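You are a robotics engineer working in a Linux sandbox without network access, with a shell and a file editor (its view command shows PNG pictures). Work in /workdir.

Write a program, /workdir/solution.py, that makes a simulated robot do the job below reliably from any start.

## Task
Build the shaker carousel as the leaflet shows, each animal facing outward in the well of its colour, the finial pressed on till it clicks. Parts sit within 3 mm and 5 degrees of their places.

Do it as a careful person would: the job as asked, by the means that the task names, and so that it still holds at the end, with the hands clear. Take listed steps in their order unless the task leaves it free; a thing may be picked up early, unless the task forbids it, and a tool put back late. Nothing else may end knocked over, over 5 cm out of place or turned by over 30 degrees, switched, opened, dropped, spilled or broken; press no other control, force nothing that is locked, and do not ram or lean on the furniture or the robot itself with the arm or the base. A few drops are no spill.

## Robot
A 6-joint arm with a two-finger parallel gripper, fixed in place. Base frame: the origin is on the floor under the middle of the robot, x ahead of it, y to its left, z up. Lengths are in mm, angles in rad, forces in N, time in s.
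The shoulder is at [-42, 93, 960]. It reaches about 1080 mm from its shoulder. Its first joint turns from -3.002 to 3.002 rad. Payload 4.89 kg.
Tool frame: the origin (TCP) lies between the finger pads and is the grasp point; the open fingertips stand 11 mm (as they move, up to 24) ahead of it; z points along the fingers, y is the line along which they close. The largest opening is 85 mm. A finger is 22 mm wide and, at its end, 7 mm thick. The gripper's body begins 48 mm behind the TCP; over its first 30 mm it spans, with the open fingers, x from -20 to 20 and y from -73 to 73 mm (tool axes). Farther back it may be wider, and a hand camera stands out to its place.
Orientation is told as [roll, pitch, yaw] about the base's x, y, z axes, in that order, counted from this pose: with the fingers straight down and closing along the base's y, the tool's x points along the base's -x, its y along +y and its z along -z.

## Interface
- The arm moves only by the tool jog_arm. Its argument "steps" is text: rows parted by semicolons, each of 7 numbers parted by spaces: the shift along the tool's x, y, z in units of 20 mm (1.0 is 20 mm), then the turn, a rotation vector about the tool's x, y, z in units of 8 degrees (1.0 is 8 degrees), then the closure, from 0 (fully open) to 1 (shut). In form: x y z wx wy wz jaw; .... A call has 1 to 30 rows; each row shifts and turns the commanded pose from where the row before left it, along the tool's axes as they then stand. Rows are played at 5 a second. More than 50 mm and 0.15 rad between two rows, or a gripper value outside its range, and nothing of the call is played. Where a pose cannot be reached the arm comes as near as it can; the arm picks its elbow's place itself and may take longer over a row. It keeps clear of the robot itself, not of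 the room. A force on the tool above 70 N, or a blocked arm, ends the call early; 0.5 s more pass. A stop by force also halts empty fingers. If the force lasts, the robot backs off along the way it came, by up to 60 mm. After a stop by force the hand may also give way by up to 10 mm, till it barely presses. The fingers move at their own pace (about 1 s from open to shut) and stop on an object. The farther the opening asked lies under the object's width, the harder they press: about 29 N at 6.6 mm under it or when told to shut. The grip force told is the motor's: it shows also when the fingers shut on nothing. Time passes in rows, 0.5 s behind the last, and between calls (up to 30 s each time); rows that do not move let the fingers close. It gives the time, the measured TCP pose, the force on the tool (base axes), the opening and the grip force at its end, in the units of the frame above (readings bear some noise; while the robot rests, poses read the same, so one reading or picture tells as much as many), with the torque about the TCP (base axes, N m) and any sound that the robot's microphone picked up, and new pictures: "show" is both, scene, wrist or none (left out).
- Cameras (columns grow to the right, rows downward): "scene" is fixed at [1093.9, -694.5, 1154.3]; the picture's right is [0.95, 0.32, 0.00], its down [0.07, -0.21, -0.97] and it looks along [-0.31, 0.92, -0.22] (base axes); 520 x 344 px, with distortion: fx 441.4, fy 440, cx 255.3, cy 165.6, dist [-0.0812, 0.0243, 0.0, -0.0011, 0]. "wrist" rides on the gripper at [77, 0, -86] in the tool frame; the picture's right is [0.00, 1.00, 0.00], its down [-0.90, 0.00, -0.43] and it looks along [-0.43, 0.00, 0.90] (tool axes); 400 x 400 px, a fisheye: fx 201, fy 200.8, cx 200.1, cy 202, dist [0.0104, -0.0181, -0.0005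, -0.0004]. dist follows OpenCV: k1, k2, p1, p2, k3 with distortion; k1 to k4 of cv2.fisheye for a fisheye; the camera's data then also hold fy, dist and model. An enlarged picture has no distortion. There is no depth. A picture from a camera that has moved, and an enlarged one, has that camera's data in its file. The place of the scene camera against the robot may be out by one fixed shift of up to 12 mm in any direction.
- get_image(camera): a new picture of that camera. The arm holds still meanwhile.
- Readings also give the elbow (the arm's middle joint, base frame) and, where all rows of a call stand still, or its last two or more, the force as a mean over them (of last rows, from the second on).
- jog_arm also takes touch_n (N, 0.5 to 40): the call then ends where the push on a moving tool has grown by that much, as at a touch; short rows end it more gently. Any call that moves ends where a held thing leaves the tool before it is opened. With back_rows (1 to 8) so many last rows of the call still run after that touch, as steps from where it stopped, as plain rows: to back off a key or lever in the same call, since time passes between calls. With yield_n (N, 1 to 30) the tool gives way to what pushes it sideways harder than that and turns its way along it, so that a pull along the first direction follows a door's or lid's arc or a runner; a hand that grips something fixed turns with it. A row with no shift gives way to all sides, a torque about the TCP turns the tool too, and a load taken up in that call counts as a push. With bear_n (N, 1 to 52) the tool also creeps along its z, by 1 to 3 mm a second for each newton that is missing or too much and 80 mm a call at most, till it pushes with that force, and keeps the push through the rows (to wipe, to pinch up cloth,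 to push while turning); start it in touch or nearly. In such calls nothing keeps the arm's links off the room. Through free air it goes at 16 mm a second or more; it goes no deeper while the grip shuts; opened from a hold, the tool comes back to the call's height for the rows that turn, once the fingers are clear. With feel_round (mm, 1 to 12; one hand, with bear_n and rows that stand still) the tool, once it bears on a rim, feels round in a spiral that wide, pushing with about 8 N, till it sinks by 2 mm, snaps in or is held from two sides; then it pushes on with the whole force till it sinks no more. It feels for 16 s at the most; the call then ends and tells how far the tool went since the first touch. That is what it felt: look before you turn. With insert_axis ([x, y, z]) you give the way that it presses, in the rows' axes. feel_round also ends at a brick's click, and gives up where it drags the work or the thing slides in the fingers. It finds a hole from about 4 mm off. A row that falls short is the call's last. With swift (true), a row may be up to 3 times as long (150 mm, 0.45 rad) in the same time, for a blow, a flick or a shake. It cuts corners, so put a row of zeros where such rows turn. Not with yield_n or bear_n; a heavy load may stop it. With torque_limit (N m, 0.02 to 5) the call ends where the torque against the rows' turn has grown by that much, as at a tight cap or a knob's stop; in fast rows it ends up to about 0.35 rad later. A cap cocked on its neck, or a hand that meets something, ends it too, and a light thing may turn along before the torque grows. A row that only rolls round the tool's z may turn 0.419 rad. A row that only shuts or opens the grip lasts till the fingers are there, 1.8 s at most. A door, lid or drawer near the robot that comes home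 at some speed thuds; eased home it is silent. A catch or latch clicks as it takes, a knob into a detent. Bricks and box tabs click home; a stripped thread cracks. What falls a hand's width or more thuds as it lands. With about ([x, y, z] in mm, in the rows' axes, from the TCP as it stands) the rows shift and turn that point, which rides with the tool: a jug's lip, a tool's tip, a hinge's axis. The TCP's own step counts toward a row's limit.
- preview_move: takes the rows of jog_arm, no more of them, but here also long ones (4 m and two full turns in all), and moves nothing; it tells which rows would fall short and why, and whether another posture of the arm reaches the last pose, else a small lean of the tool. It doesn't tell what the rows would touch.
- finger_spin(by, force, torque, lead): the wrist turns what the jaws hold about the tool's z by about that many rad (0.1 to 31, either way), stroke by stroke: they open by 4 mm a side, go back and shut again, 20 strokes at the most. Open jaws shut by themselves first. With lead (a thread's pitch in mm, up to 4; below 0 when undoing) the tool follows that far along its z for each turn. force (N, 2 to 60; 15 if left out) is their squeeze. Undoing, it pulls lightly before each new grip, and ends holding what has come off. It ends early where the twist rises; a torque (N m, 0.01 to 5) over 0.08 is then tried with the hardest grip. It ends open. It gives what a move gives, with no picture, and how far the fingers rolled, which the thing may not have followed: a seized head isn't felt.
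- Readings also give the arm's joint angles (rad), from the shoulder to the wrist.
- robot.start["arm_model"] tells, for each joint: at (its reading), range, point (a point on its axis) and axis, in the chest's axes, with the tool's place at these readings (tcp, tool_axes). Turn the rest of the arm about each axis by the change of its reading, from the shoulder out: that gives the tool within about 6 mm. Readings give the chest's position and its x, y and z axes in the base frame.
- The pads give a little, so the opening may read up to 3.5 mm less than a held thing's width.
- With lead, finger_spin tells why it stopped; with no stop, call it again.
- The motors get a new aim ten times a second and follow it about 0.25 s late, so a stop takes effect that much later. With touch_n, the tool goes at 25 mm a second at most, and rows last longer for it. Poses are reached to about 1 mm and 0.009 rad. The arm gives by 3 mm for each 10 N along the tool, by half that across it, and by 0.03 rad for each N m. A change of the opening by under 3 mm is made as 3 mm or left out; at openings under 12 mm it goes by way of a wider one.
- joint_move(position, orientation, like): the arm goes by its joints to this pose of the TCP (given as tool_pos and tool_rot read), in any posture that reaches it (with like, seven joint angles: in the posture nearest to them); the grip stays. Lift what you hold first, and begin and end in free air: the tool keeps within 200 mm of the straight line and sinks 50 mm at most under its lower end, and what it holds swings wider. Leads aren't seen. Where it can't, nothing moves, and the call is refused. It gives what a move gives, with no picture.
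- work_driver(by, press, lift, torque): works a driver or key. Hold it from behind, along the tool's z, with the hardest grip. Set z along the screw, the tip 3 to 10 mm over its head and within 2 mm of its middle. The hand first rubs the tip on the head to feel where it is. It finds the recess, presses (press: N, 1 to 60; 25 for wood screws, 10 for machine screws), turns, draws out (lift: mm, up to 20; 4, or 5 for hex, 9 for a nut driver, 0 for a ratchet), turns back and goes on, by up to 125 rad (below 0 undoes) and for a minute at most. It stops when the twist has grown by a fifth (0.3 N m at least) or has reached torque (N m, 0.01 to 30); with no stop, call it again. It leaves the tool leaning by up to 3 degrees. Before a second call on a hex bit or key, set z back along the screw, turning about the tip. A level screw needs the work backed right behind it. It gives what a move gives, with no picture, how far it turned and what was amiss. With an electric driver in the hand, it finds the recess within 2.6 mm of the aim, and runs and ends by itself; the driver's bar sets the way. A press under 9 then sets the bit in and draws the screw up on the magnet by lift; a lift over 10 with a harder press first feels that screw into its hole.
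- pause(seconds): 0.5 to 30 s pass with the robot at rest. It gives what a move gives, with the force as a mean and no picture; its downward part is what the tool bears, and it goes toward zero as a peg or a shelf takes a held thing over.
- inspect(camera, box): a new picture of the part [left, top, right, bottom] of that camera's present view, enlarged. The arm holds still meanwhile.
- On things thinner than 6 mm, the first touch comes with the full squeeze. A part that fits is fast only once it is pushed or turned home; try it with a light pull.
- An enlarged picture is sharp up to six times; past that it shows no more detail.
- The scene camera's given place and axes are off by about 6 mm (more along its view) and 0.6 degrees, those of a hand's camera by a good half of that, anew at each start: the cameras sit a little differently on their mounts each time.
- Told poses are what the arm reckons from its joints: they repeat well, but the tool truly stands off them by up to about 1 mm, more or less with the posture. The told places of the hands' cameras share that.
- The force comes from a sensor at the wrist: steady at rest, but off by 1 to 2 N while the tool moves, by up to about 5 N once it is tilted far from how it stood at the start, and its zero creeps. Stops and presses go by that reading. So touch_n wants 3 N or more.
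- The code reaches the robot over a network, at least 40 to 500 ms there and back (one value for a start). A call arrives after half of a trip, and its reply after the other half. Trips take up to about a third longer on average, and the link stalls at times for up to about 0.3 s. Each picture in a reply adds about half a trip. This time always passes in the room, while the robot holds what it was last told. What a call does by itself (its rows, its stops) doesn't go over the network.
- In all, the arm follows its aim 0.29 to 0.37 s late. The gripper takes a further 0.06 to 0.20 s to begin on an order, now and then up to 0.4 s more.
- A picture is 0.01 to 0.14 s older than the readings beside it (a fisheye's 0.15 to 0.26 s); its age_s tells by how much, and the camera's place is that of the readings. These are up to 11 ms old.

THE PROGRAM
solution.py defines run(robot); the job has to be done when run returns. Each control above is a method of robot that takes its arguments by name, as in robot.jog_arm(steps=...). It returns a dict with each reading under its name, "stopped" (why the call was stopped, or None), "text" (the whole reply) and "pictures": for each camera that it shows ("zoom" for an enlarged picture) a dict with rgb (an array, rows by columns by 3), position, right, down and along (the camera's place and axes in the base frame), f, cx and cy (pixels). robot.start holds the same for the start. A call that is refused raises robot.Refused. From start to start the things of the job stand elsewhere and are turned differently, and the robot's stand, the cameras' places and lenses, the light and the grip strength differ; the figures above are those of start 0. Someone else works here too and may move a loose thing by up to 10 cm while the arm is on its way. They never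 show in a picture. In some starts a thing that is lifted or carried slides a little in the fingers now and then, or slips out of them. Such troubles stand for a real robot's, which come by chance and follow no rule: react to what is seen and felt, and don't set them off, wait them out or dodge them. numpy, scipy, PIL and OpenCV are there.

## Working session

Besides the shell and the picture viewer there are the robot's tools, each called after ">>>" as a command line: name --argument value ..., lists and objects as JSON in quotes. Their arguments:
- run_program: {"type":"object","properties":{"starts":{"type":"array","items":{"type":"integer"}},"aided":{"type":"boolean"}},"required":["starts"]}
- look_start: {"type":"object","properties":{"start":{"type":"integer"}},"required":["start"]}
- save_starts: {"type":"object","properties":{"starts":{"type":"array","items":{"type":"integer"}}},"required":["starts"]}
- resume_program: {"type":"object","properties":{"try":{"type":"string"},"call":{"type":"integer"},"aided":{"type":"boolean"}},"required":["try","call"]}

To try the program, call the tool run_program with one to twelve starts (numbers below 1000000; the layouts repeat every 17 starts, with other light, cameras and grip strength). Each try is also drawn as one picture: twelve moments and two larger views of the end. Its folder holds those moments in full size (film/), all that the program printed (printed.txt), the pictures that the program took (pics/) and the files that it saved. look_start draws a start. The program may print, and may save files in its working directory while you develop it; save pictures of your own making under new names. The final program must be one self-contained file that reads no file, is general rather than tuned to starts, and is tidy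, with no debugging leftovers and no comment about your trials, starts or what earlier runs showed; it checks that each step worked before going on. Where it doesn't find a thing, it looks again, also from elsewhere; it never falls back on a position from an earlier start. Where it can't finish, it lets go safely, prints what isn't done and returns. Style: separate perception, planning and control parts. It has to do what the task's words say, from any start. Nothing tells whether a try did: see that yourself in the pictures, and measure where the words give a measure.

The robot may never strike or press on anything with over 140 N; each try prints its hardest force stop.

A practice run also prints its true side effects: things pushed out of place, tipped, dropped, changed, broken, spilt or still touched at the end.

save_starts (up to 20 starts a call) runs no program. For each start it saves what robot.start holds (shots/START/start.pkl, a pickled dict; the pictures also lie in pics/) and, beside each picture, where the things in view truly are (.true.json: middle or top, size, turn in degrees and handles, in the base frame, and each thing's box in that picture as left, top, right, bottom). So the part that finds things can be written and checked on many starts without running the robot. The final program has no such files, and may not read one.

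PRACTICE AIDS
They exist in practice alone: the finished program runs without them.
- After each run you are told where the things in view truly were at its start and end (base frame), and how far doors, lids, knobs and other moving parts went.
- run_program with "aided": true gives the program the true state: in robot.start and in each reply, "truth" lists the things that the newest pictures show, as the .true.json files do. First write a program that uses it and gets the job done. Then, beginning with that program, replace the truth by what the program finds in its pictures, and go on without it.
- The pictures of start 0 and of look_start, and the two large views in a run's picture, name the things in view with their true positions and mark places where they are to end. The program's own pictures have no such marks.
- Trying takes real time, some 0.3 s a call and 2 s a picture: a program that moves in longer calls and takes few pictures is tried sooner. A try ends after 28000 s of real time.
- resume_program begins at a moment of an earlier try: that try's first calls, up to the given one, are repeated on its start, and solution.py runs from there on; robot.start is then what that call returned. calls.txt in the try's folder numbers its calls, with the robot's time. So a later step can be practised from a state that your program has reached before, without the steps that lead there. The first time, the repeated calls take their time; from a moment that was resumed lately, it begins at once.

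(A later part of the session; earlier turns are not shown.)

```bash
cd /workdir; cat dev/p4_planning.py
```

```text
# ======================================================================================================
# Planning
# ======================================================================================================

@dataclass
class Load:
    part: Part
    pose: np.ndarray                    # in the tool frame
    opening: int                        # of the fingers when they took it
    taken_at: np.ndarray                # the tool's pose then, from the point of the table under the part
    support: float = 0.5                # how well its outline fitted when it was last measured

    @property
    def is_secure(self):
        """Whether the pads still reach the part's grip."""
        nearest = apply(self.pose, np.outer(self.part.grip[:2], UP))[:, 2].min()
        return nearest < fingertip(self.part.grip[2])


@dataclass
class Transfer:
    grasp: np.ndarray                   # the tool's pose in the part's frame
    opening: int                        # of the fingers on the way in and out


@dataclass
class Target:
    """Where a part may be put: poses, each with a cost."""
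    goals: list
    base: Part = None                   # what it will stand on, if not the table
    steepest: float = np.pi             # how far the hand may lean from the part's axis


def grasp_on(part, pose, direction, lean, ground):
    """The tool's pose in a part's frame that lays the pads on its grip, or None where the ground is in the way."""
    low, high, width = part.grip
    sine, tip = abs(np.sin(lean)), fingertip(width)
    aside, back = np.clip(15 * lean, -5, 5), 10 * sine
    axes = tool_axes(direction, lean)
    height = low + back * np.cos(lean) + (PAD_WIDTH / 2 - abs(aside)) * sine
    grasp = frame(height * UP - axes @ [aside, 0, tip - back], axes)
    corners = apply(pose @ grasp, [[side * PAD_WIDTH / 2, 0, tip] for side in (1, -1)])
    grasp = shifted(grasp, max(ground + 2 - corners[:, 2].min(), 0) * pose[2, :3])
    return grasp if apply(inverse(grasp), (high - 1) * UP)[2] < tip - 4 else None


def pinch_at(point, width, yaw, lean, ground):
    """The tool's pose that takes a low point between the pads, or None where the ground is in the way."""
    aside, axes = np.clip(15 * lean, -5, 5), tool_axes(yaw, lean)
    depth = (point[2] - ground - 2 - (PAD_WIDTH / 2 - abs(aside)) * abs(np.sin(lean))) / np.cos(lean)
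    return frame(point - axes @ [aside, 0, fingertip(width) - min(depth, 15)], axes) if depth > 3 else None


class Planner:
    """Finds viewpoints, grasps and routes on which hand, arm and load keep clear of everything known."""

    FAR = 30.0                          # clearances beyond this are not told apart
    CRUISE = 125.0                      # over the table: above any loose part, even one that has been moved
    LEANS = np.array([0, 0.17, 0.35, 0.52, 0.7, 0.87, 1.0, 1.13, 1.3, 1.57])

    def __init__(self, linkage, bench):
        self.linkage, self.bench = linkage, bench

    def clearances(self, tool, opening, points, load=None):
        """How far the robot and its load stay from the points, and how far from the table."""
        joints = self.linkage.solve(tool).joints
        bodies = [hand(opening), CAMERA]
        lowest = min(apply(tool, body.skin)[:, 2].min() for body in bodies)
        if load:
            lowest = min(lowest, apply(tool @ load.pose, load.part.shape.skin[::3])[:, 2].min())
        arm_lowest = joints[:, 2].min() - self.linkage.THICKNESS
        gap, tall = self.FAR, points[points[:, 2] > arm_lowest - self.FAR]
        for start, end in zip(joints, joints[1:]):
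            share = np.clip((tall - start) @ (end - start) / norm(end - start) ** 2, 0, 1)
            gap = (norm(tall - start - share[:, None] * (end - start)) - self.linkage.THICKNESS).min(initial=gap)
        local = apply(inverse(tool), points[points[:, 2] > lowest - self.FAR])
        near = local[(np.abs(local[:, 1]) < 90 + self.FAR) & (np.abs(local[:, 0] - 20) < 80 + self.FAR)]
        for box in (box for body in bodies for box in body.solids):
            gap = box.distance(near).min(initial=gap)
        if load:
            local, shape = apply(inverse(load.pose), local), load.part.shape
            beside, beyond = norm(local[:, :2]) - shape.radius, np.abs(local[:, 2] - shape.middle[2]) - shape.middle[2]
            gap = np.maximum(beside, beyond).min(initial=gap)
        return gap, min(lowest, arm_lowest) - self.bench.height

    def is_clear(self, tool, opening, points, load=None):
        """Whether there is room to travel through this pose."""
        gap, height = self.clearances(tool, opening, points, load)
        return gap > 18 and height > self.CRUISE

    def is_free(self, tool, opening, points, load=None):
        return self.linkage.reaches(tool, 2.0) and self.is_clear(tool, opening, points, load)

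    def aloft(self, pose, height):
        """The pose raised to a height, and drawn in as far as the arm's reach needs."""
        pose = raised(pose, max(height - pose[2, 3], 0))
        inward = -heading(self.linkage.bearing(pose[:3, 3]))
        choices = (shifted(pose, step * inward) for step in range(0, 200, 8))
        return next((choice for choice in choices if self.linkage.solve(choice).span < 808), pose)

    def route(self, start, goal, opening, load=None):
        """Legs from start to goal: up, across as low as is safe, and down. None if there is no way."""
        points = self.bench.obstacles()
        for height in np.arange(min(start[2, 3], goal[2, 3]), self.bench.height + 520, 20):
            ends = self.aloft(start, height), self.aloft(goal, height)
            path = [self.aloft(pose, 0) for pose in self.linkage.sweep(*ends)]
            if (all(self.linkage.reaches(pose, 0.2) for pose in path)
                    and all(self.is_clear(pose, opening, points, load) for pose in path[1:])):
                return [path[:1], path[1:], [goal]]
        return None

    def viewpoint(self, part, margin, tool, mount, opening, load=None, unlike=None):
        """A tool pose near the present one for a slanting, open view of a part, from another side than unlike."""
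        shape, pose, screens = part.shape, self.bench.poses[part], self.bench.screens(part)
        middle, points = apply(pose, shape.middle), self.bench.obstacles()
        bearing, roll = self.linkage.bearing(middle), self.linkage.solve(tool).roll
        candidates = []
        for yaw, lean, slant, farther in product(np.linspace(-2.8, 2.8, 13), (0, 0.25, 0.5, 0.75),
                                                 (0.4, -0.2, -0.4) if load else (0.4,), (0, 50, 110, 180)):
            axes = tool_axes(bearing + yaw, lean)
            ray = axes @ [-np.sin(slant), 0, np.cos(slant)]
            eye = middle - (190 + 0.7 * (shape.reach + margin) + farther) * ray
            cost = 0.1 * abs(yaw + roll) + 2 * abs(lean + slant - 0.68) + farther / 150
            if unlike is not None:
                cost += 3 * max(ray @ unit(middle - unlike) - 0.7, 0) / 0.3
            candidates.append((cost, frame(eye - axes @ mount[:3, 3], axes), eye))
        best, best_cost = None, np.inf
        for cost, candidate, eye in sorted(candidates, key=lambda entry: entry[0]):
            if cost >= best_cost:
                break
            if self.is_free(candidate, opening, points, load):
                outline = apply(pose, shape.outline(apply(inverse(pose), eye))[0])[::2]
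                blinds = [(hand(opening), candidate)] + ([(load.part.shape, candidate @ load.pose)] if load else [])
                beside = unit(outline - eye) @ (candidate @ mount)[:3, 2] < np.cos(0.95)
                cost += 8 * np.mean(beside | hidden(outline, eye, blinds + screens))
                if cost < best_cost:
                    best, best_cost = candidate, cost
        return best

    def crowding(self, tool, opening, firm, others, rise):
        """The cost of going straight down to a tool pose: infinite where the hand would touch something."""
        if not (self.linkage.reaches(tool) and self.linkage.reaches(raised(tool, rise))):
            return np.inf
        if min(self.clearances(tool, opening, firm)) < 1.0:
            return np.inf
        gap = min(self.clearances(raised(tool, step), opening, others)[0] for step in (0, 20, 45))
        return np.inf if gap < 3 else max(12 - gap, 0) ** 2 / 25

    def grasps(self, part):
        """Grasps by which a part can be held upright: cost, tool pose in the part's frame, and width."""
        pose, ground, found = self.bench.poses[part], self.bench.ground(part), []
        for direction, lean in product(np.arange(48) * np.pi / 24, np.union1d(self.LEANS, -self.LEANS)):
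            axes = pose[:3, :3] @ tool_axes(direction, lean)
            slant = np.arccos(np.clip(-axes[2, 2], -1, 1))
            if abs(axes[2, 1]) < 0.07 + (tilt_of(pose) if is_upright(pose) else 0) and slant < 1.6:
                grasp = grasp_on(part, pose, direction, lean, ground)
                if grasp is not None and self.linkage.reaches(pose @ grasp):
                    cost = 2 * abs(lean) + 2 * slant + 0.1 * abs(self.linkage.solve(pose @ grasp).roll)
                    if part.is_animal:
                        cost += 4 * abs(np.sin(direction)) + 0.3 * (1 + np.cos(direction))
                    found.append((cost, grasp, part.grip[2]))
        return found

    def pinches(self, part):
        """Grasps of a lying part, across it or from end to end, that only serve to lay it elsewhere."""
        pose, ground, found = self.bench.poses[part], self.bench.ground(part), []
        for quarter, lean in product(range(4), np.union1d(self.LEANS[:-2], -self.LEANS[:-2])):
            height = part.shape.middle[2] if quarter % 2 else np.mean(part.grip[:2])
            width = part.shape.height if quarter % 2 else part.grip[2]
            tool = pinch_at(apply(pose, height * UP), width, azimuth(pose[:3, 2]) + quarter * np.pi / 2, lean, ground)
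            if tool is not None and width < 50 and self.linkage.reaches(tool):
                cost = 2 * abs(lean) + 3 * (quarter % 2) + 0.1 * abs(self.linkage.solve(tool).roll)
                found.append((cost, inverse(pose) @ tool, width))
        return found

    def surroundings(self, part, base):
        """Points that the hand may come very close to, and points that it keeps clear of."""
        firm = [other for other in self.bench.poses if other is base or other.is_disc and other is not part]
        return self.bench.points(firm), self.bench.obstacles(part, *firm)

    def best_goal(self, part, transfer, target, roll, limit=np.inf):
        """The best of a target's goals for a grasp and the wrist's present roll, with its cost, if below the limit."""
        options, best = [], None
        for cost, goal in target.goals:
            posture = self.linkage.solve(goal @ transfer.grasp)
            if posture.room > 1 and abs(posture.roll) < 2.9:
                options.append((cost + 0.1 * abs(posture.roll - roll) + 0.3 * abs(posture.bend - np.pi / 2), goal))
        around = self.surroundings(part, target.base) if options else None
        for cost, goal in sorted(options, key=lambda entry: entry[0]):
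            if cost >= limit:
                break
            cost += self.crowding(goal @ transfer.grasp, transfer.opening, *around, part.lead_in + 30)
            if cost < limit:
                best, limit = goal, cost
        return best, limit

    def transfer(self, part, target):
        """The best way to take a part so that it can be put at the target, or None."""
        pose, best, best_cost = self.bench.poses[part], None, np.inf
        around = self.surroundings(part, None if is_upright(pose) else part)
        grasps = self.grasps(part) if all(is_upright(goal) for _, goal in target.goals) else self.pinches(part)
        for cost, grasp, width in sorted(grasps, key=lambda entry: entry[0]):
            if cost >= best_cost:
                break
            if -grasp[2, 2] < np.cos(target.steepest):
                continue
            extra, opening = min((self.crowding(pose @ grasp, opening, *around, 60) + extra, opening)
                                 for opening, extra in ((round(width + 16), 0), (round(width + 9), 1)))
            if cost + extra < best_cost:
                transfer, roll = Transfer(grasp, opening), self.linkage.solve(pose @ grasp).roll
                goal, rest = self.best_goal(part, transfer, target, roll, best_cost - cost - extra)
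                if goal is not None:
                    best, best_cost = transfer, cost + extra + rest
        return best

    def seat_of(self, part):
        turns = 1 if part.is_animal or part is SMALL_TRAY else 8 if part is CANOPY else 16
        goals = [(0, pose) for pose in spun(self.bench.seat(part), *np.arange(turns) * 2 * np.pi / turns)]
        return Target(goals, part.carrier, 0.55 if part.is_animal else 1.6 if part is FINIAL else 1.05)

    def parking_for(self, part, near, attitude=np.eye(4)):
        """Free places on the table, well within reach and away from the carousel, close to a point.
        A part that has to lie there lies across the arm's reach, with room for a leaning hand beyond its top."""
        bench, chart = self.bench, self.bench.chart
        others, radius = cKDTree(bench.obstacles(part)[:, :2]), norm(apply(attitude, part.shape.skin)[:, :2]).max()

        def room(points):
            to_carousel = norm((points - bench.poses[FOOT][:3, 3])[..., :2]) - LARGE_TRAY.shape.radius
            return np.minimum(others.query(points[..., :2])[0], to_carousel)

        inland = ndimage.distance_transform_edt(chart.table) * chart.CELL > radius + 30
        places = chart.places[::10, ::10][inland[::10, ::10]]
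        places = places[(room(places) > radius + 18) & (np.abs(self.linkage.radius(places) - 655) < 135)]
        costs = norm((places - near)[:, :2]) / 200 + np.maximum(radius + 85 - room(places), 0) / 15
        goals = []
        for index, yaw in product(np.argsort(costs)[:90:3], np.arange(12) * np.pi / 6):
            cost, goal = costs[index], standing(places[index], yaw) @ attitude
            if not is_upright(goal):
                cost += 2 * abs(goal[:3, 2] @ heading(self.linkage.bearing(places[index])))
                cost += np.maximum(90 - room(apply(goal, np.outer([100, 180], UP))), 0).sum() / 20
            goals.append((cost, goal))
        return Target(goals)

    def in_the_way(self, part):
        """The loose parts that stand where a part has to come down, or that lie where it would box them in."""
        def intrudes(other):
            points = apply(inverse(self.bench.seat(part)), self.bench.points([other]))
            if part is LARGE_TRAY and not is_upright(self.bench.poses[other]):
                return norm(points[:, :2]).min() < part.shape.radius + 65
            return np.any((norm(points[:, :2]) < part.shape.radius + 7) & (points[:, 2] > -7))

        return [other for other in self.bench.loose() if other is not part and intrudes(other)]

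    def neighbours(self, part):
        """The small loose parts round a part, the nearest first."""
        distances = {other: norm(self.bench.poses[other][:3, 3] - self.bench.poses[part][:3, 3])
                     for other in self.bench.loose() if other is not part and not other.is_disc}
        return sorted((other for other in distances if distances[other] < 200), key=distances.get)
```

```bash
cd /workdir; cat dev/p5_control.py dev/p6a_scout.py
```

```text
# ======================================================================================================
# Control
# ======================================================================================================

def pose_of(reading):
    return frame(reading["tool_pos"], Rotation.from_euler("xyz", reading["tool_rot"]).as_matrix() @ FINGERS_DOWN)


class Arm:
    """Moves the tool to poses of the base frame."""

    ROWS_PER_CALL = 30

    def __init__(self, robot):
        self.robot, self.reading = robot, robot.start
        self.aim, self.closure = self.pose, 0.0
        self.has_heard_click = False

    @property
    def pose(self):
        return pose_of(self.reading)

    @property
    def opening(self):
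        return self.reading["grip_width"]

    @property
    def is_holding(self):
        return self.closure == 1 and self.opening > 5

    def play(self, rows, **options):
        steps = "; ".join(" ".join(f"{value:.5f}" for value in (*row, self.closure)) for row in rows)
        self.reading = self.robot.jog_arm(steps=steps, **options)
        self.has_heard_click |= bool(re.search(r"heard:.*(snap|click)", self.reading["text"]))
        return not self.reading["stopped"]

    def follow(self, *legs, speed=200.0, rest=0, **options):
        """Goes along the legs, each a list of poses; tells whether it came to the end without being stopped.
        Rows are relative, so after rows of rest the reckoning starts afresh from the measured pose."""
        path = [self.aim]
        for leg in legs:
            path += self.timed([path[-1], *leg], speed)[len(path) == 1:]
        path += [path[-1]] * rest
        for begin in range(0, len(path) - 1, self.ROWS_PER_CALL):
            piece = path[begin:begin + self.ROWS_PER_CALL + 1]
            steps = [inverse(a) @ b for a, b in zip(piece, piece[1:])]
            rows = [[*step[:3, 3] / 20, *np.degrees(turn_vector(step[:3, :3])) / 8] for step in steps]
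            if not self.play(rows, **options) or norm(self.pose[:3, 3] - piece[-1][:3, 3]) > 15:
                self.aim = self.aim_after_stop(piece)
                return False
            self.aim = piece[-1]
        if rest:
            self.aim = self.pose
        return True

    def aim_after_stop(self, path):
        """After a touch the commanded pose stays on its path; after other stops it is the measured one."""
        if "row's line" not in (self.reading["stopped"] or ""):
            return self.pose
        place, choices = self.pose[:3, 3], []
        for first, last in zip(path, path[1:]):
            way = last[:3, 3] - first[:3, 3]
            choices.append(shifted(first, way * np.clip((place - first[:3, 3]) @ way / (way @ way + 1e-9), 0, 1)))
        return min(choices, key=lambda pose: norm(pose[:3, 3] - place))

    @staticmethod
    def timed(poses, speed):
        """The same path as one pose for each row."""
        turns = [turn_vector(a[:3, :3].T @ b[:3, :3]) for a, b in zip(poses, poses[1:])]
        shifts = np.diff([pose[:3, 3] for pose in poses], axis=0)
        rows = np.maximum(norm(shifts) / (speed / 5), norm(turns) / min(0.14, speed / 600)) + 1e-6
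        ends, path = np.append(0, np.cumsum(rows)), []
        for time in np.linspace(0, ends[-1], int(ends[-1]) + 2):
            leg = min(np.searchsorted(ends, time, "right"), len(rows)) - 1
            share = (time - ends[leg]) / rows[leg]
            path.append(frame(poses[leg][:3, 3] + share * shifts[leg], poses[leg][:3, :3] @ turn(share * turns[leg])))
        return path

    def feel_for_hole(self, width):
        """Bears straight down and feels round till what is held sinks in."""
        self.play(np.zeros((10, 6)), bear_n=8, feel_round=width, insert_axis=(-self.aim[2, :3]).tolist())
        self.aim = self.pose

    def set_opening(self, opening):
        self.closure = float(np.clip(1 - opening / FULL_OPENING, 0, 1))
        self.play(np.zeros((2, 6)))


class Eye:
    """Takes enlarged pictures with the hand's camera."""

    WIDE = [85, 50, 315, 240]

    def __init__(self, robot, arm):
        self.robot, self.arm = robot, arm
        self.fisheye = robot.start["pictures"]["wrist"]
        self.mount = Mount(inverse(arm.pose) @ camera_pose(self.fisheye))

    def picture(self, box):
        picture = self.robot.inspect(camera="wrist", box=[int(round(edge)) for edge in box])["pictures"]["zoom"]
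        tool = frame(self.arm.pose[:3, 3], camera_pose(picture)[:3, :3] @ self.mount.told[:3, :3].T)
        return View(picture, tool, self.mount, round(self.arm.opening))

    def wide(self):
        return self.picture(self.WIDE)

    def close_up(self, points, margin):
        """A picture of these points, with a margin round them."""
        seen = apply(inverse(self.arm.pose @ self.mount.pose), points)
        angle = np.minimum(np.arctan2(norm(seen[:, :2]), seen[:, 2]), 1.0)
        pixels = self.fisheye["f"] * angle[:, None] * unit(seen[:, :2]) + [self.fisheye["cx"], self.fisheye["cy"]]
        border = self.fisheye["f"] * margin / np.median(norm(seen))
        low, high = np.clip([pixels.min(0) - border, pixels.max(0) + border], [30, 5], [370, 275])
        middle, half = (low + high) / 2, np.clip((high - low) / 2, 20, 105)
        return self.picture([*np.maximum(middle - half, 0), *(middle + half)])


class Trouble(Exception):
    """A step has not gone as planned."""


class NoWay(Trouble):
    """The hand cannot get to where it is wanted."""


class Mishap(Trouble):
    """A fall or a knock, which may have upset what is built."""


class Pilot:
    """Takes the hand, and what it holds, along planned routes."""

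    def __init__(self, arm, planner):
        self.arm, self.planner, self.load = arm, planner, None

    def travel(self, goal):
        legs = self.planner.route(self.arm.aim, goal, round(self.arm.opening), self.load)
        if legs is None:
            raise NoWay("there is no free way")
        if not self.arm.follow(*legs, speed=130 if self.load else 200, rest=1):
            self.check_load()
            raise Mishap("the arm was stopped on its way")

    def check_load(self):
        """After a stop: do the fingers still close on the load?"""
        if self.load:
            self.arm.set_opening(0)
            if not self.arm.is_holding:
                part, self.load = self.load.part, None
                self.planner.bench.last_seen[part] = self.arm.pose[:3, 3]
                raise Mishap(f"the {part.name} has slipped out of the fingers")

    def carried(self):
        """The load as a screen, if there is one."""
        return [(self.load.part.shape, self.arm.pose @ self.load.pose)] if self.load else []


# ======================================================================================================
# The job: looking about
# ======================================================================================================

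class Scout:
    """Moves the camera about and keeps the record of the bench up to date."""

    SURVEY_HEIGHT = 340.0
    # Round the foot: the hand's yaw and lean, the camera's distance, and the slant of its sight in the hand.
    CALIBRATION_VIEWS = [(2.4, -0.1, 330, 0.45), (1.4, 0.45, 270, 0.35), (0, 0.5, 260, 0.35), (0, -0.3, 380, 0.45),
                         (0, 0, 250, 0.15), (-1.5, 0.45, 270, 0.35), (-2.6, -0.1, 330, 0.45)]

    def __init__(self, pilot, eye, scene):
        self.pilot, self.eye, self.arm = pilot, eye, pilot.arm
        self.planner, self.bench, self.linkage = pilot.planner, pilot.planner.bench, pilot.planner.linkage
        place, along = np.array(scene["position"]), np.array(scene["along"])
        self.bearing = self.linkage.bearing(place + along * (self.bench.height + 90 - place[2]) / along[2])
        self.sweeps = 0
        self.is_fresh = False           # whether the table was charted since the last part was put in

    def sweep(self):
        """Wide views along the table, both ways from where the scene camera looks, as far as the table goes.
        Each sweep looks from other places than the one before."""
        bench, views = self.bench, []
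        self.sweeps += 1
        for way, first in ((1, 0), (-1, 1)):
            for index in range(first, 9):
                bearing = self.bearing + 0.2 * way * index
                place = self.linkage.point(bearing, (820, 690)[(index + self.sweeps) % 2], bench.height)
                tool = frame(place + self.SURVEY_HEIGHT * UP, tool_axes(bearing - np.pi / 2))
                if not self.planner.is_free(tool, round(self.arm.opening), bench.obstacles()):
                    continue
                self.pilot.travel(tool)
                views.append(self.eye.wide())
                if bench.hue is None:
                    bench.hue = commonest_hue(views[0], place, 250)
                if index > 2 and Sight(views[-1], bench.hue, bench.height, []).labels[..., 0].mean() < 0.2:
                    break
        return views

    def begin(self):
        """Finds the foot, calibrates the camera on it, and finds the other parts."""
        bench = self.bench
        bench.forget(FOOT)
        self.arm.follow([self.planner.aloft(self.arm.aim, bench.height + self.SURVEY_HEIGHT)])
        views = self.sweep()
        bench.draw_chart(views)
        foot = bench.find_disc(FOOT, STANDS + [0, 0, 4, 0, 0, 0])
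        if foot is None:
            raise Trouble("the foot is not to be seen")
        bench.poses[FOOT] = foot
        bench.mark_strangers()
        fit = calibrate(self.eye.mount, self.circle_round(foot), foot)
        if fit.support < 0.4:
            self.eye.mount.pose = self.eye.mount.told
            raise Trouble("the views of the foot do not agree")
        bench.poses[FOOT], bench.built, bench.height = fit.pose, [FOOT], fit.pose[2, 3]
        self.take_stock(views)

    def circle_round(self, foot):
        middle, points, views = apply(foot, 20 * UP), self.bench.obstacles(), []
        for yaw, lean, distance, slant in self.CALIBRATION_VIEWS:
            axes = tool_axes(self.linkage.bearing(middle) + yaw, lean)
            back = axes @ [np.sin(slant), 0, -np.cos(slant)]
            choices = (frame(middle + (distance + farther) * back - axes @ self.eye.mount.told[:3, 3], axes)
                       for farther in (0, 30, 60, -30, -60))
            tool = next((tool for tool in choices if self.planner.is_free(tool, round(self.arm.opening), points)), None)
            if tool is not None:
                self.pilot.travel(tool)
                views.append(self.eye.close_up(apply(foot, FOOT.shape.skin), 15))
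        return views

    def take_stock(self, views):
        """Draws the chart anew and finds every loose part whose place is not known."""
        bench, refuted = self.bench, []
        bench.draw_chart(views)
        for part in bench.gone():
            bench.forget(part)
        for _ in range(6):
            bench.guess_places(refuted, self.linkage)
            bench.mark_strangers()
            unseen = [part for part in bench.loose() if part not in bench.views]
            for part in sorted(unseen, key=lambda part: self.linkage.bearing(bench.poses[part][:3, 3])):
                if not self.identify(part):
                    refuted.append((part, place_of(part, bench.poses.pop(part))))
        bench.mark_strangers()
        self.is_fresh = True

    def look_at(self, part, margin, unlike=None):
        """Goes to where a part is seen well, and takes its picture."""
        tool = self.planner.viewpoint(part, margin, self.arm.aim, self.eye.mount.pose, round(self.arm.opening),
                                      self.pilot.load, unlike)
        if tool is None:
            raise NoWay(f"the {part.name} cannot be looked at")
        self.pilot.travel(tool)
        return self.eye.close_up(self.bench.points([part]), margin)

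    def identify(self, part):
        """Takes a close look at a loose part whose place is known roughly; if need be, from a second side.
        Unless it is clearly seen to stand on the table, two looks have to agree."""
        bench, view, guess = self.bench, None, self.bench.poses[part]
        place = place_of(part, guess)
        for margin in (22, 60):
            try:
                view = self.look_at(part, margin, view and view.eye)
                fit = bench.identify(part, place, view)
                if fit and not (fit.support > CLEARLY_SEEN and bench.stands_on_table(fit.pose)):
                    bench.poses[part] = fit.pose
                    fit = bench.cross_check(part, fit.pose, [view, self.look_at(part, 22, view.eye)], place[2])
            except NoWay:
                fit = None
            if fit:
                bench.poses[part], bench.views[part] = fit.pose, view
                return True
            bench.poses[part] = guess
        return False

    def confirm(self, part):
        """From above a loose part: is it still there, and nothing new beside it? Sharpens its pose."""
        bench, pose = self.bench, self.bench.poses[part]
        middle = apply(pose, part.shape.middle)
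        view = self.eye.close_up(bench.points([part]), 12 if part.is_disc else 55)
        screens, slack = bench.screens(part), bench.slack(pose)
        fit = track(part.shape, [pose], [], view, screens, slack)
        fit.pose = bench.grounded(part, fit.pose, view)
        moved = norm(apply(fit.pose, part.shape.middle) - middle)
        if fit.support < SEEN or moved > 6:
            bench.forget(part)
            raise Trouble(f"the {part.name} is no longer where it was")
        if moved < 3 and part in bench.views:
            both = refine(part.shape, fit.pose, [view, bench.views[part]], screens, slack, (1.5, 1, 0.8, 0.6, 0.6))
            fit = both if both.support > SEEN else fit
        bench.poses[part] = fit.pose
        if not self.is_fresh and bench.shows_intruder(view, middle):
            raise Trouble(f"something has come close to the {part.name}")

    def holds_as_before(self, view):
        """Whether a picture shows the load just where it was last measured in the fingers."""
        load = self.pilot.load
        shape, pose = load.part.shape, view.tool @ load.pose
        best = track(shape, [pose], [], view, (), IN_HAND).support
        return view.support(*view.outline(shape, pose)[1:]) > max(best - 0.07, 0.75 * load.support)

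    def measure_load(self):
        """How the held part sits in the fingers: it may have slid down, or swung about the pads."""
        load = self.pilot.load
        view = self.eye.close_up(apply(self.arm.pose @ load.pose, load.part.shape.skin), 10)
        pose, pads = view.tool @ load.pose, apply(view.tool, 10 * UP)
        fit = track(load.part.shape, [pose], [], view, (), IN_HAND)
        if fit.support < 0.85 * load.support:
            turned = spun(pose, -0.35, 0, 0.35) if load.part.is_animal else [pose]
            slid = [raised(turned_about(pose, pads, swing * view.tool[:3, 1]), -drop)
                    for pose, swing, drop in product(turned, np.linspace(-0.45, 0.45, 7), (0, 4, 8, 13, 19, 26))]
            fit = best_of([fit, search(load.part.shape, slid, view, (), 5, IN_HAND * [1, 1, 2, 1, 1, 1], 8)])
        if fit.support < SEEN:
            raise Trouble(f"the {load.part.name} does not sit right in the fingers")
        load.pose, load.support = inverse(view.tool) @ fit.pose, fit.support
        if not load.is_secure:
            raise Trouble(f"the {load.part.name} has slid down in the fingers")

    def measure_built(self, part, view):
        """Measures a part of the stack anew; tells whether it was seen."""
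        bench, stances = self.bench, self.bench.stances(part)
        turned = spun(stances[-1], -0.25, -0.12, 0.12, 0.25) if part in (LARGE_TRAY, SMALL_TRAY) else []
        fit = track(part.shape, stances, turned, view, bench.screens(part) + self.pilot.carried(), ON_CAROUSEL)
        if fit.support > SEEN:
            bench.update(part, fit.pose)
        return fit.support > SEEN

    def search_built(self, part, view, spread):
        """Searches a picture for a disc of the stack, up to so far from its last place and turned any way."""
        bench, steps, kept = self.bench, np.arange(-spread, spread + 1, 40), dict(self.bench.poses)
        guesses = [pose for x, y in product(steps, steps) if np.hypot(x, y) <= spread
                   for pose in standing_poses(part, bench.stances(part)[0][:3, 3] + [x, y, 0])]
        fit = search(part.shape, guesses, view, self.pilot.carried(), 26, tries=6)
        bench.update(part, bench.turn_by_colour(part, fit.pose, view))
        if self.measure_built(part, view):
            return True
        bench.poses = kept
        return False

    def find_carousel(self):
        """Finds the carousel within a hand's length of where it was, and how its trays are turned now."""
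        trays = [tray for tray in (LARGE_TRAY, SMALL_TRAY) if tray in self.bench.built]
        for part, spread in zip(trays or [FOOT], (120, 0)):
            view = None
            for margin in (20, 20 + spread, 20 + spread, 20 + spread):
                view = self.look_at(part, margin, view and view.eye)
                if self.measure_built(part, view) or self.search_built(part, view, spread):
                    break
            else:
                raise Trouble(f"the {part.name} is not to be seen")

    def sits_right(self, part, view, degrees):
        """Whether a picture shows a built part in its seat and, if an animal, facing outward within so many degrees."""
        bench = self.bench
        if part.is_animal:
            self.measure_built(part.carrier, view)
        seat = bench.seat(part)
        likely = spun(seat, yaw_of(inverse(seat) @ bench.poses[part]))
        fit = track(part.shape, likely, [], view, bench.screens(part), ON_CAROUSEL)
        if fit.support < SEEN:
            return False
        bench.poses[part], off = fit.pose, inverse(seat) @ fit.pose
        return norm(off[:3, 3]) < 2.8 and not (part.is_animal and abs(np.degrees(yaw_of(off))) > degrees)

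    def finds_seated(self, part, degrees):
        """Looks at a built part, from a second side if need be, to see whether it sits right."""
        view = self.look_at(part, 30)
        return self.sits_right(part, view, degrees) or self.sits_right(part, self.look_at(part, 30, view.eye), degrees)

    def review(self):
        """Looks the carousel over. A shaker that is out of its place no longer counts as built."""
        self.find_carousel()
        for part in [*LOWER_SHAKERS, *UPPER_SHAKERS]:
            if part in self.bench.built and not self.finds_seated(part, 4.8):
                self.bench.built.remove(part)
```

```bash
cd /workdir; cat dev/p6b_builder.py dev/harness.py dev/x_drop.py
```

```text
# ======================================================================================================
# The job: building
# ======================================================================================================

class Builder:
    """Takes the parts one after another and puts them in their places."""

    HOVER = 18.0                        # over its pin or well, where a load is measured for the last time
    PATIENCE = 10                       # attempts at one part after which the job is given up

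    def __init__(self, robot):
        self.bench, self.arm = Bench(USUAL_TABLE_HEIGHT), Arm(robot)
        self.planner = Planner(Linkage(robot.start), self.bench)
        self.pilot, self.eye = Pilot(self.arm, self.planner), Eye(robot, self.arm)
        self.scout = Scout(self.pilot, self.eye, robot.start["pictures"]["scene"])

    def headroom(self, tool, top):
        """How far the hand must rise from a pose to be clear above a height."""
        return top + 15 - apply(tool, hand(round(self.arm.opening)).skin)[:, 2].min()

    def pick(self, part, transfer):
        arm, bench = self.arm, self.bench
        arm.set_opening(transfer.opening)
        tool, top = bench.poses[part] @ transfer.grasp, bench.points([part])[:, 2].max()
        lookout = raised(tool, self.headroom(tool, max(top, bench.height + 100)))
        self.pilot.travel(self.planner.aloft(lookout, 0))
        self.scout.confirm(part)
        tool = bench.poses[part] @ transfer.grasp
        if not (arm.follow([raised(tool, self.headroom(tool, top))], speed=100)
                and arm.follow([tool], speed=25, touch_n=6)):
            bench.forget(part)
            raise Trouble(f"the fingers met something at the {part.name}")
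        arm.set_opening(0)
        pose = bench.poses[part]
        load = Load(part, inverse(arm.pose) @ pose, transfer.opening, shifted(arm.pose, -place_of(part, pose)))
        bench.forget(part)
        if not arm.is_holding:
            raise Trouble(f"the fingers did not close on the {part.name}")
        self.pilot.load = load
        lifted = arm.follow([raised(arm.aim, 30)], speed=50, rest=1)
        if not lifted:
            self.pilot.check_load()
        self.scout.measure_load()
        if not lifted:
            raise Trouble(f"the {part.name} did not come up smoothly")

    def goal_for_load(self, *targets):
        """The best goal of the first of these targets where the load can be put as it is held."""
        load = self.pilot.load
        roll = self.planner.linkage.solve(self.arm.aim).roll
        for target in targets:
            goal, _ = self.planner.best_goal(load.part, Transfer(inverse(load.pose), load.opening), target, roll)
            if goal is not None:
                return goal
        raise Trouble(f"the {load.part.name} cannot be put there as it is held")

    def line_up(self):
        """Brings the load just over its seat and measures both. Returns the tool's pose for seating it, or
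        None if the carousel is not as it was."""
        arm, bench, load, part = self.arm, self.bench, self.pilot.load, self.pilot.load.part
        guide = FOOT if part is LARGE_TRAY else part.carrier
        if self.planner.in_the_way(part):
            raise Trouble(f"something is in the way of the {part.name}")
        twist = inverse(bench.seat(part)) @ self.goal_for_load(self.planner.seat_of(part))
        seen_first = part.is_disc or part is FINIAL     # from over their seats, the guide is hidden or seen edge on
        if seen_first and not self.scout.measure_built(guide, self.scout.look_at(guide, 15)):
            return None
        seated = bench.seat(part) @ twist @ inverse(load.pose)
        camera_below_seat = (bench.seat(part) - seated @ self.eye.mount.pose)[2, 3]
        self.pilot.travel(raised(seated, max(part.lead_in + self.HOVER, camera_below_seat)))
        around = apply(bench.seat(part), (95 if guide is FOOT else 50) * circle(12) @ np.eye(3)[:2])
        view = self.eye.close_up(np.vstack([apply(arm.pose @ load.pose, part.shape.skin), around]), 8)
        if not self.scout.holds_as_before(view):
            self.scout.measure_load()
        if not seen_first and not self.scout.measure_built(guide, view):
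            return None
        return bench.seat(part) @ twist @ inverse(load.pose)

    def lower(self, seated):
        """Lowers the load gently towards its seat, till it touches something; tells whether it got there."""
        arm, part = self.arm, self.pilot.load.part
        home = -0.5 if part.is_animal else -2.5
        for height, speed in ((part.lead_in + 4, 25), (max(part.lead_in - 4, home), 5), (3, 15), (home, 5)):
            way = seated[2, 3] + height - arm.aim[2, 3]
            if way < 0 and not arm.follow([raised(arm.aim, way)], speed=speed, touch_n=3.5 if speed < 10 else 4.5):
                self.pilot.check_load()
                break
        return arm.pose[2, 3] - seated[2, 3] < (4.5 if part is FINIAL else 2.8)

    def insert(self, seated, feel):
        """Puts the load on its pin or into its well, feeling for it if it catches; tells whether it went in."""
        arm, part = self.arm, self.pilot.load.part
        arm.follow([raised(seated, arm.aim[2, 3] - seated[2, 3])], speed=25, touch_n=5)
        if self.lower(seated) or self.lower(seated):
            return True
        if part is FINIAL:
            return self.probe(seated)
        arm.feel_for_hole(feel)
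        return self.lower(seated)

    def probe(self, seated):
        """Tries the finial a little to each side of its pin; felt round for, it would swing in the fingers."""
        for aside, ahead in ((0, 1.6), (0, -1.6), (1.6, 0), (-1.6, 0), (0, 3.2), (0, -3.2)):
            beside = shifted(seated, seated[:3, :3] @ [0, aside, ahead] * [1, 1, 0])
            self.arm.follow([raised(self.arm.aim, 4)], [raised(beside, FINIAL.lead_in + 4)], speed=25)
            if self.lower(beside):
                return True
        return False

    def press_finial(self):
        """Presses the finial, which sits on its pin, from above with the shut fingers."""
        arm, top = self.arm, apply(self.bench.poses[FINIAL], FINIAL.shape.height * UP)
        tool = frame(top + fingertip(0) * UP, tool_axes(self.planner.linkage.bearing(top) - np.pi / 2))
        arm.set_opening(0)
        self.pilot.travel(raised(tool, 20))
        arm.follow([raised(tool, -18)], speed=8, touch_n=40)
        arm.follow([raised(tool, 30)], speed=50)
        arm.set_opening(60)
        if not arm.has_heard_click:
            raise Trouble("the finial has not clicked")

    def let_go(self):
        """Opens the fingers and rises clear of the part."""
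        arm, bench, load = self.arm, self.bench, self.pilot.load
        bench.poses[load.part], self.pilot.load = arm.pose @ load.pose, None
        arm.set_opening(load.opening)
        rise = self.headroom(arm.aim, bench.points([load.part])[:, 2].max())
        arm.follow([raised(arm.aim, rise)], speed=60, rest=1)

    def check(self, part):
        """Counts a part as built if it is seen to sit right, from above or else from the side."""
        bench, scout = self.bench, self.scout
        bench.built.append(part)
        seen = part is not FINIAL and scout.sits_right(part, self.eye.close_up(bench.points([part]), 30), 3.3)
        if not (seen or scout.finds_seated(part, 3.3)):
            bench.built.remove(part)
            raise Trouble(f"the {part.name} does not sit right")

    def set_down(self):
        """Stands the load on a free place of the table, or else lays it down as it lay before."""
        arm, load = self.arm, self.pilot.load
        goal = self.goal_for_load(*(self.planner.parking_for(load.part, arm.pose[:3, 3], attitude)
                                    for attitude in (np.eye(4), load.taken_at @ load.pose)))
        self.pilot.travel(raised(goal @ inverse(load.pose), 40))
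        try:
            self.scout.measure_load()
        except Trouble as trouble:
            print(f"Setting it down as it is: {trouble}.")
        tool = goal @ inverse(load.pose)
        if arm.follow([raised(tool, 25)], [raised(tool, 5)], speed=25, touch_n=4):
            arm.follow([raised(tool, -6)], speed=6, touch_n=4)
        self.pilot.check_load()
        self.let_go()
        self.bench.poses[load.part] = goal
        if not self.scout.identify(load.part):
            self.bench.forget(load.part)

    def move_aside(self, parts):
        """Takes the first of these parts that can be taken to a free place; upright if it can be."""
        for part in parts:
            pose = self.bench.poses[part]
            place = place_of(part, pose)
            for attitude in (np.eye(4), shifted(pose, -place)):
                transfer = self.planner.transfer(part, self.planner.parking_for(part, place, attitude))
                if transfer:
                    self.pick(part, transfer)
                    return self.set_down()
        raise Trouble(f"the {parts[0].name} cannot be taken")

    def add(self, part):
        """Puts a part in its place, or does what that needs first."""
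        planner = self.planner
        if planner.in_the_way(part):
            return self.move_aside(planner.in_the_way(part))
        transfer = planner.transfer(part, planner.seat_of(part))
        if transfer is None:
            return self.move_aside([part, *planner.neighbours(part)])
        self.pick(part, transfer)
        self.arm.has_heard_click = False
        for feel in (4, 6, 8):
            seated = self.line_up()
            if seated is None:
                self.scout.find_carousel()
            elif self.insert(seated, feel):
                break
            else:
                self.arm.follow([raised(self.arm.aim, part.lead_in + self.HOVER)], speed=25)
                self.pilot.check_load()
        else:
            raise Trouble(f"the {part.name} does not go in")
        if part is FINIAL and not self.arm.has_heard_click:
            self.arm.follow([raised(self.arm.aim, -12)], speed=5, touch_n=30)
        self.let_go()
        self.check(part)
        self.scout.is_fresh = False

    def free_hand(self):
        """After a setback: stands what is held on the table, or opens the fingers and rises."""
        if self.pilot.load and self.arm.is_holding:
            return self.set_down()
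        self.pilot.load = None
        self.arm.set_opening(max(self.arm.opening + 12 * self.arm.is_holding, 40))
        self.arm.follow([raised(self.arm.aim, max(self.headroom(self.arm.aim, self.bench.height + 110), 0))], speed=80)

    def recover(self, trouble):
        """Frees the hand and looks at everything again."""
        self.free_hand()
        if self.bench.built:
            if isinstance(trouble, Mishap):
                self.scout.review()
            self.scout.take_stock(self.scout.sweep())

    def to_do(self):
        return [part for part in PARTS if part not in self.bench.built]

    def advance(self):
        """Does the next step of the job; tells whether the job is done."""
        part = next(iter(self.to_do()), None)
        if part is FOOT:
            self.scout.begin()
        elif part in self.bench.loose() and not self.bench.missing():
            self.add(part)
        elif part:
            self.scout.take_stock(self.scout.sweep())
            if part not in self.bench.poses:
                raise Trouble(f"the {part.name} is not to be seen")
            self.add(part)
        elif not self.arm.has_heard_click:
            self.press_finial()
        else:
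            self.scout.review()
            return not self.to_do()
        return False

    def build(self):
        """Works through the steps, trying again after setbacks; tells whether the job is done."""
        attempts, trouble = Counter(), None
        while attempts[len(self.to_do())] < self.PATIENCE:
            attempts[len(self.to_do())] += 1
            try:
                if trouble:
                    self.recover(trouble)
                    trouble = None
                if self.advance():
                    return True
            except Exception as error:
                print(f"Setback: {error}.")
                trouble = trouble if isinstance(trouble, Mishap) else error
        return False

    def withdraw(self):
        """Leaves the hand empty, open and high above the table."""
        try:
            if self.pilot.load:
                self.free_hand()
        except Trouble:
            self.arm.follow([raised(self.arm.aim, -300)], speed=25, touch_n=4)
        self.arm.set_opening(self.pilot.load.opening if self.pilot.load else FULL_OPENING)
        self.arm.follow([self.planner.aloft(self.arm.aim, self.bench.height + 400)], speed=100)


def run(robot):
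    builder = Builder(robot)
    done = builder.build()
    builder.withdraw()
    if done:
        print("The carousel is built and the finial has clicked.")
    else:
        left = [f"the {part.name}" for part in builder.to_do()] or ["the finial's click and the last check"]
        print(f"Not done: {', '.join(left)}.")


# ---- development harness (not part of the final program) ----
import pickle, time, traceback, sys, os, base64, zlib
_L=dict(log=[],states=[]);_T=open('log.txt','w');_B=[None];_N=[0];_pend=[]
def _say(*a):
    _T.write(f"[{_N[0]:3d} p{len(_L['log'])-1} {time.process_time():4.0f}s] "+' '.join(str(x) for x in a)+'\n');_T.flush()
_print=print
def print(*a):
    e=sys.exc_info()[1]
    if e is not None and not isinstance(e,Trouble):_say('EXC',traceback.format_exc()[-900:]);_print('EXC',repr(e))
    if e is None:_say('PRINT',*a)
    _print(*a)
def _snap():
    b=_B[0];ld=b.pilot.load
    return dict(poses={p.name:q.copy() for p,q in b.bench.poses.items()},load=ld and (ld.part.name,ld.pose.copy()),built=[p.name for p in b.bench.built],height=b.bench.height)
def _settle():
    while _pend:_pend.pop()['after']=_snap()
class _R:
    def __init__(s,r):s.r=r;s.start=r.start;s.Refused=r.Refused;s.truth=None
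    def __getattr__(s,n):
        def f(**k):
            _settle();_N[0]+=1
            out=getattr(s.r,n)(**k);s.truth=out.get('truth')
            if n!='inspect':
                o=' '.join(f'{a}={b}' for a,b in k.items() if a not in('steps','insert_axis'))
                extra=[l for l in out['text'].split('\n') if l.split(':')[0] not in('time_s','tool_pos','tool_rot','force','wrist_torque','grip_width','gripper_force','joint angles','elbow','chest position','chest axes','truth','mean force',"joints allow a turn about the tool's z of")]
                _say(n,k.get('steps','').count(';')+1,o or '',out['tool_pos'],'F',out['force'],'w',out['grip_width'],' | '.join(extra).replace('the force on the tool changed by as much as was asked','TOUCH').replace("; the commanded pose now lies on the row's line, as far along as the tool got",' (line)').replace('; the commanded pose is now the measured one',' (meas)').replace('the tool went since the first touch','went')[:300])
            return out
        return f
_pic=Eye.picture
def _picture(s,box):
    v=_pic(s,box);fr=sys._getframe(2);tag=fr.f_code.co_name+':'+getattr(fr.f_locals.get('part') or getattr(fr.f_locals.get('load'),'part',None),'name','')
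    e=dict(tag=tag,jpg=cv2.imencode('.jpg',v.rgb,[1,97,cv2.IMWRITE_JPEG_SAMPLING_FACTOR,cv2.IMWRITE_JPEG_SAMPLING_FACTOR_444])[1],f=v.focal,c=v.centre,tool=v.tool,opening=v.opening,truth=s.robot.truth,call=_N[0],before=_snap())
    v.index=len(_L['log']);_L['log'].append(e);_pend.append(e);_say('picture',tag);return v
Eye.picture=_picture
_depth=[0]
def _wrapfit(name):
    f=globals()[name]
    def g(shape,pose,*a,**k):
        _depth[0]+=1
        try:r=f(shape,pose,*a,**k)
        finally:_depth[0]-=1
        if not _depth[0]:
            p0=min(pose,key=lambda q:norm((q-r.pose)[:3].ravel()*np.tile([30,30,30,1],3))) if isinstance(pose,list) else pose;d=inverse(p0)@r.pose
            _say('  ',name,sys._getframe(1).f_code.co_name,getattr(sys._getframe(1).f_locals.get('part'),'name',''),f'sup {r.support:.2f} at',r.pose[:3,3].round(1),'d',(r.pose[:3,3]-p0[:3,3]).round(1),'rot',np.degrees(turn_vector(d[:3,:3])).round(1))
        return r
    globals()[name]=g
_wrapfit('track');_wrapfit('refine');_wrapfit('search')
_tr=Planner.transfer
def _transfer(s,part,*a):
    t=_tr(s,part,*a)
    _say('transfer',part.name,t and (f'lean {np.degrees(np.arccos(np.clip(-t.grasp[2,2],-1,1))):.0f} dir {np.degrees(azimuth(t.grasp[:3,1]))-90:.0f} open {t.opening}',t.grasp[:3,3].round(1).tolist()));return t
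Planner.transfer=_transfer
_ti=Trouble.__init__
def _tinit(s,*a):_say('TROUBLE',*a);Exception.__init__(s,*a)
Trouble.__init__=_tinit
_add=Builder.add
def _add2(s,part):
    _say('=== add',part.name);b=s.bench
    _L['states'].append(dict(_snap(),call=_N[0],part=part.name,aim=s.arm.aim,closure=s.arm.closure,strangers=b.strangers,hue=b.hue,views={p.name:v.index for p,v in b.views.items()},sights=[x.view.index for x in b.chart.sights]))
    return _add(s,part)
Builder.add=_add2
_sr=Scout.sits_right
def _sr2(s,part,view,deg):
    r=_sr(s,part,view,deg);off=inverse(s.bench.seat(part))@s.bench.poses[part]
    _say('  CHECK',part.name,r,off[:3,3].round(1),np.degrees([tilt_of(off),yaw_of(off)]).round(1));return r
Scout.sits_right=_sr2
RESUME=None
def _restore(b,robot):
    D=pickle.loads(base64.b64decode(_BLOB));S=[x for x in D['states'] if x['call']==RESUME[1]][0];P={p.name:p for p in PARTS}
    b.eye.mount.told,b.eye.mount.pose=D['told'],D['cal'];_L['log']+=D['log'];_N[0]=S['call']
    def V(i):
        e=D['log'][i];v=View(dict(rgb=cv2.imdecode(e['jpg'],1),f=e['f'],cx=e['c'][0],cy=e['c'][1]),e['tool'],b.eye.mount,e['opening']);v.index=i;return v
    n=b.bench;n.height,n.hue=S['height'],S['hue'];n.draw_chart([V(i) for i in S['sights']]);n.strangers=S['strangers']
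    n.poses={P[k]:q for k,q in S['poses'].items()};n.built=[P[k] for k in S['built']];n.views={P[k]:V(i) for k,i in S['views'].items()}
    b.arm.aim,b.arm.closure=S['aim'],S['closure']
_run=run;_bi=Builder.__init__
def _binit(s,r):
    _bi(s,r);_B[0]=s
    if RESUME:_restore(s,r)
Builder.__init__=_binit
def run(robot):
    r=_R(robot)
    if RESUME:
        D=pickle.loads(base64.b64decode(_BLOB));r.start=dict(D['start'],**{k:v for k,v in robot.start.items() if k!='pictures'});r.start['pictures']=D['pictures']
    try:_run(r)
    except Exception:print(traceback.format_exc()[-500:])
    b=_B[0];_settle();_L.update(told=b.eye.mount.told,cal=b.eye.mount.pose,truth=r.start.get('truth'),start={k:v for k,v in r.start.items() if k!='pictures'},pictures={c:{k:v for k,v in p.items() if k!='rgb'} for c,p in r.start['pictures'].items()},end=_snap())
    pickle.dump(_L,open('log.pkl','wb'))


# ---- development only: lets parts fall on their way, to exercise the recovery ----
_travel=Pilot.travel
def _travel2(s,goal):
    ld=s.load
    if ld and ld.part.name in DROP and sys._getframe(1).f_code.co_name in('line_up','look_at'):
        R=DROP.pop(ld.part.name);legs=s.planner.route(s.arm.aim,goal,round(s.arm.opening),ld);c=s.planner.bench.poses[FOOT][:3,3]
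        d=[norm(((p@ld.pose)[:3,3]-c)[:2]) for p in legs[1]];k=next((i for i,x in enumerate(d) if x<R),int(np.argmin(d)))
        s.arm.follow(legs[0],legs[1][:k+1],speed=130,rest=1);_say('DROP',ld.part.name,(s.arm.pose@ld.pose)[:3,3].round(),round(d[k]))
        s.arm.set_opening(ld.opening);s.check_load()
    return _travel(s,goal)
Pilot.travel=_travel2
DROP={'bearing':70,'blue rabbit':60,'brown bear':110,'thick column':60,'red dog':70}
```

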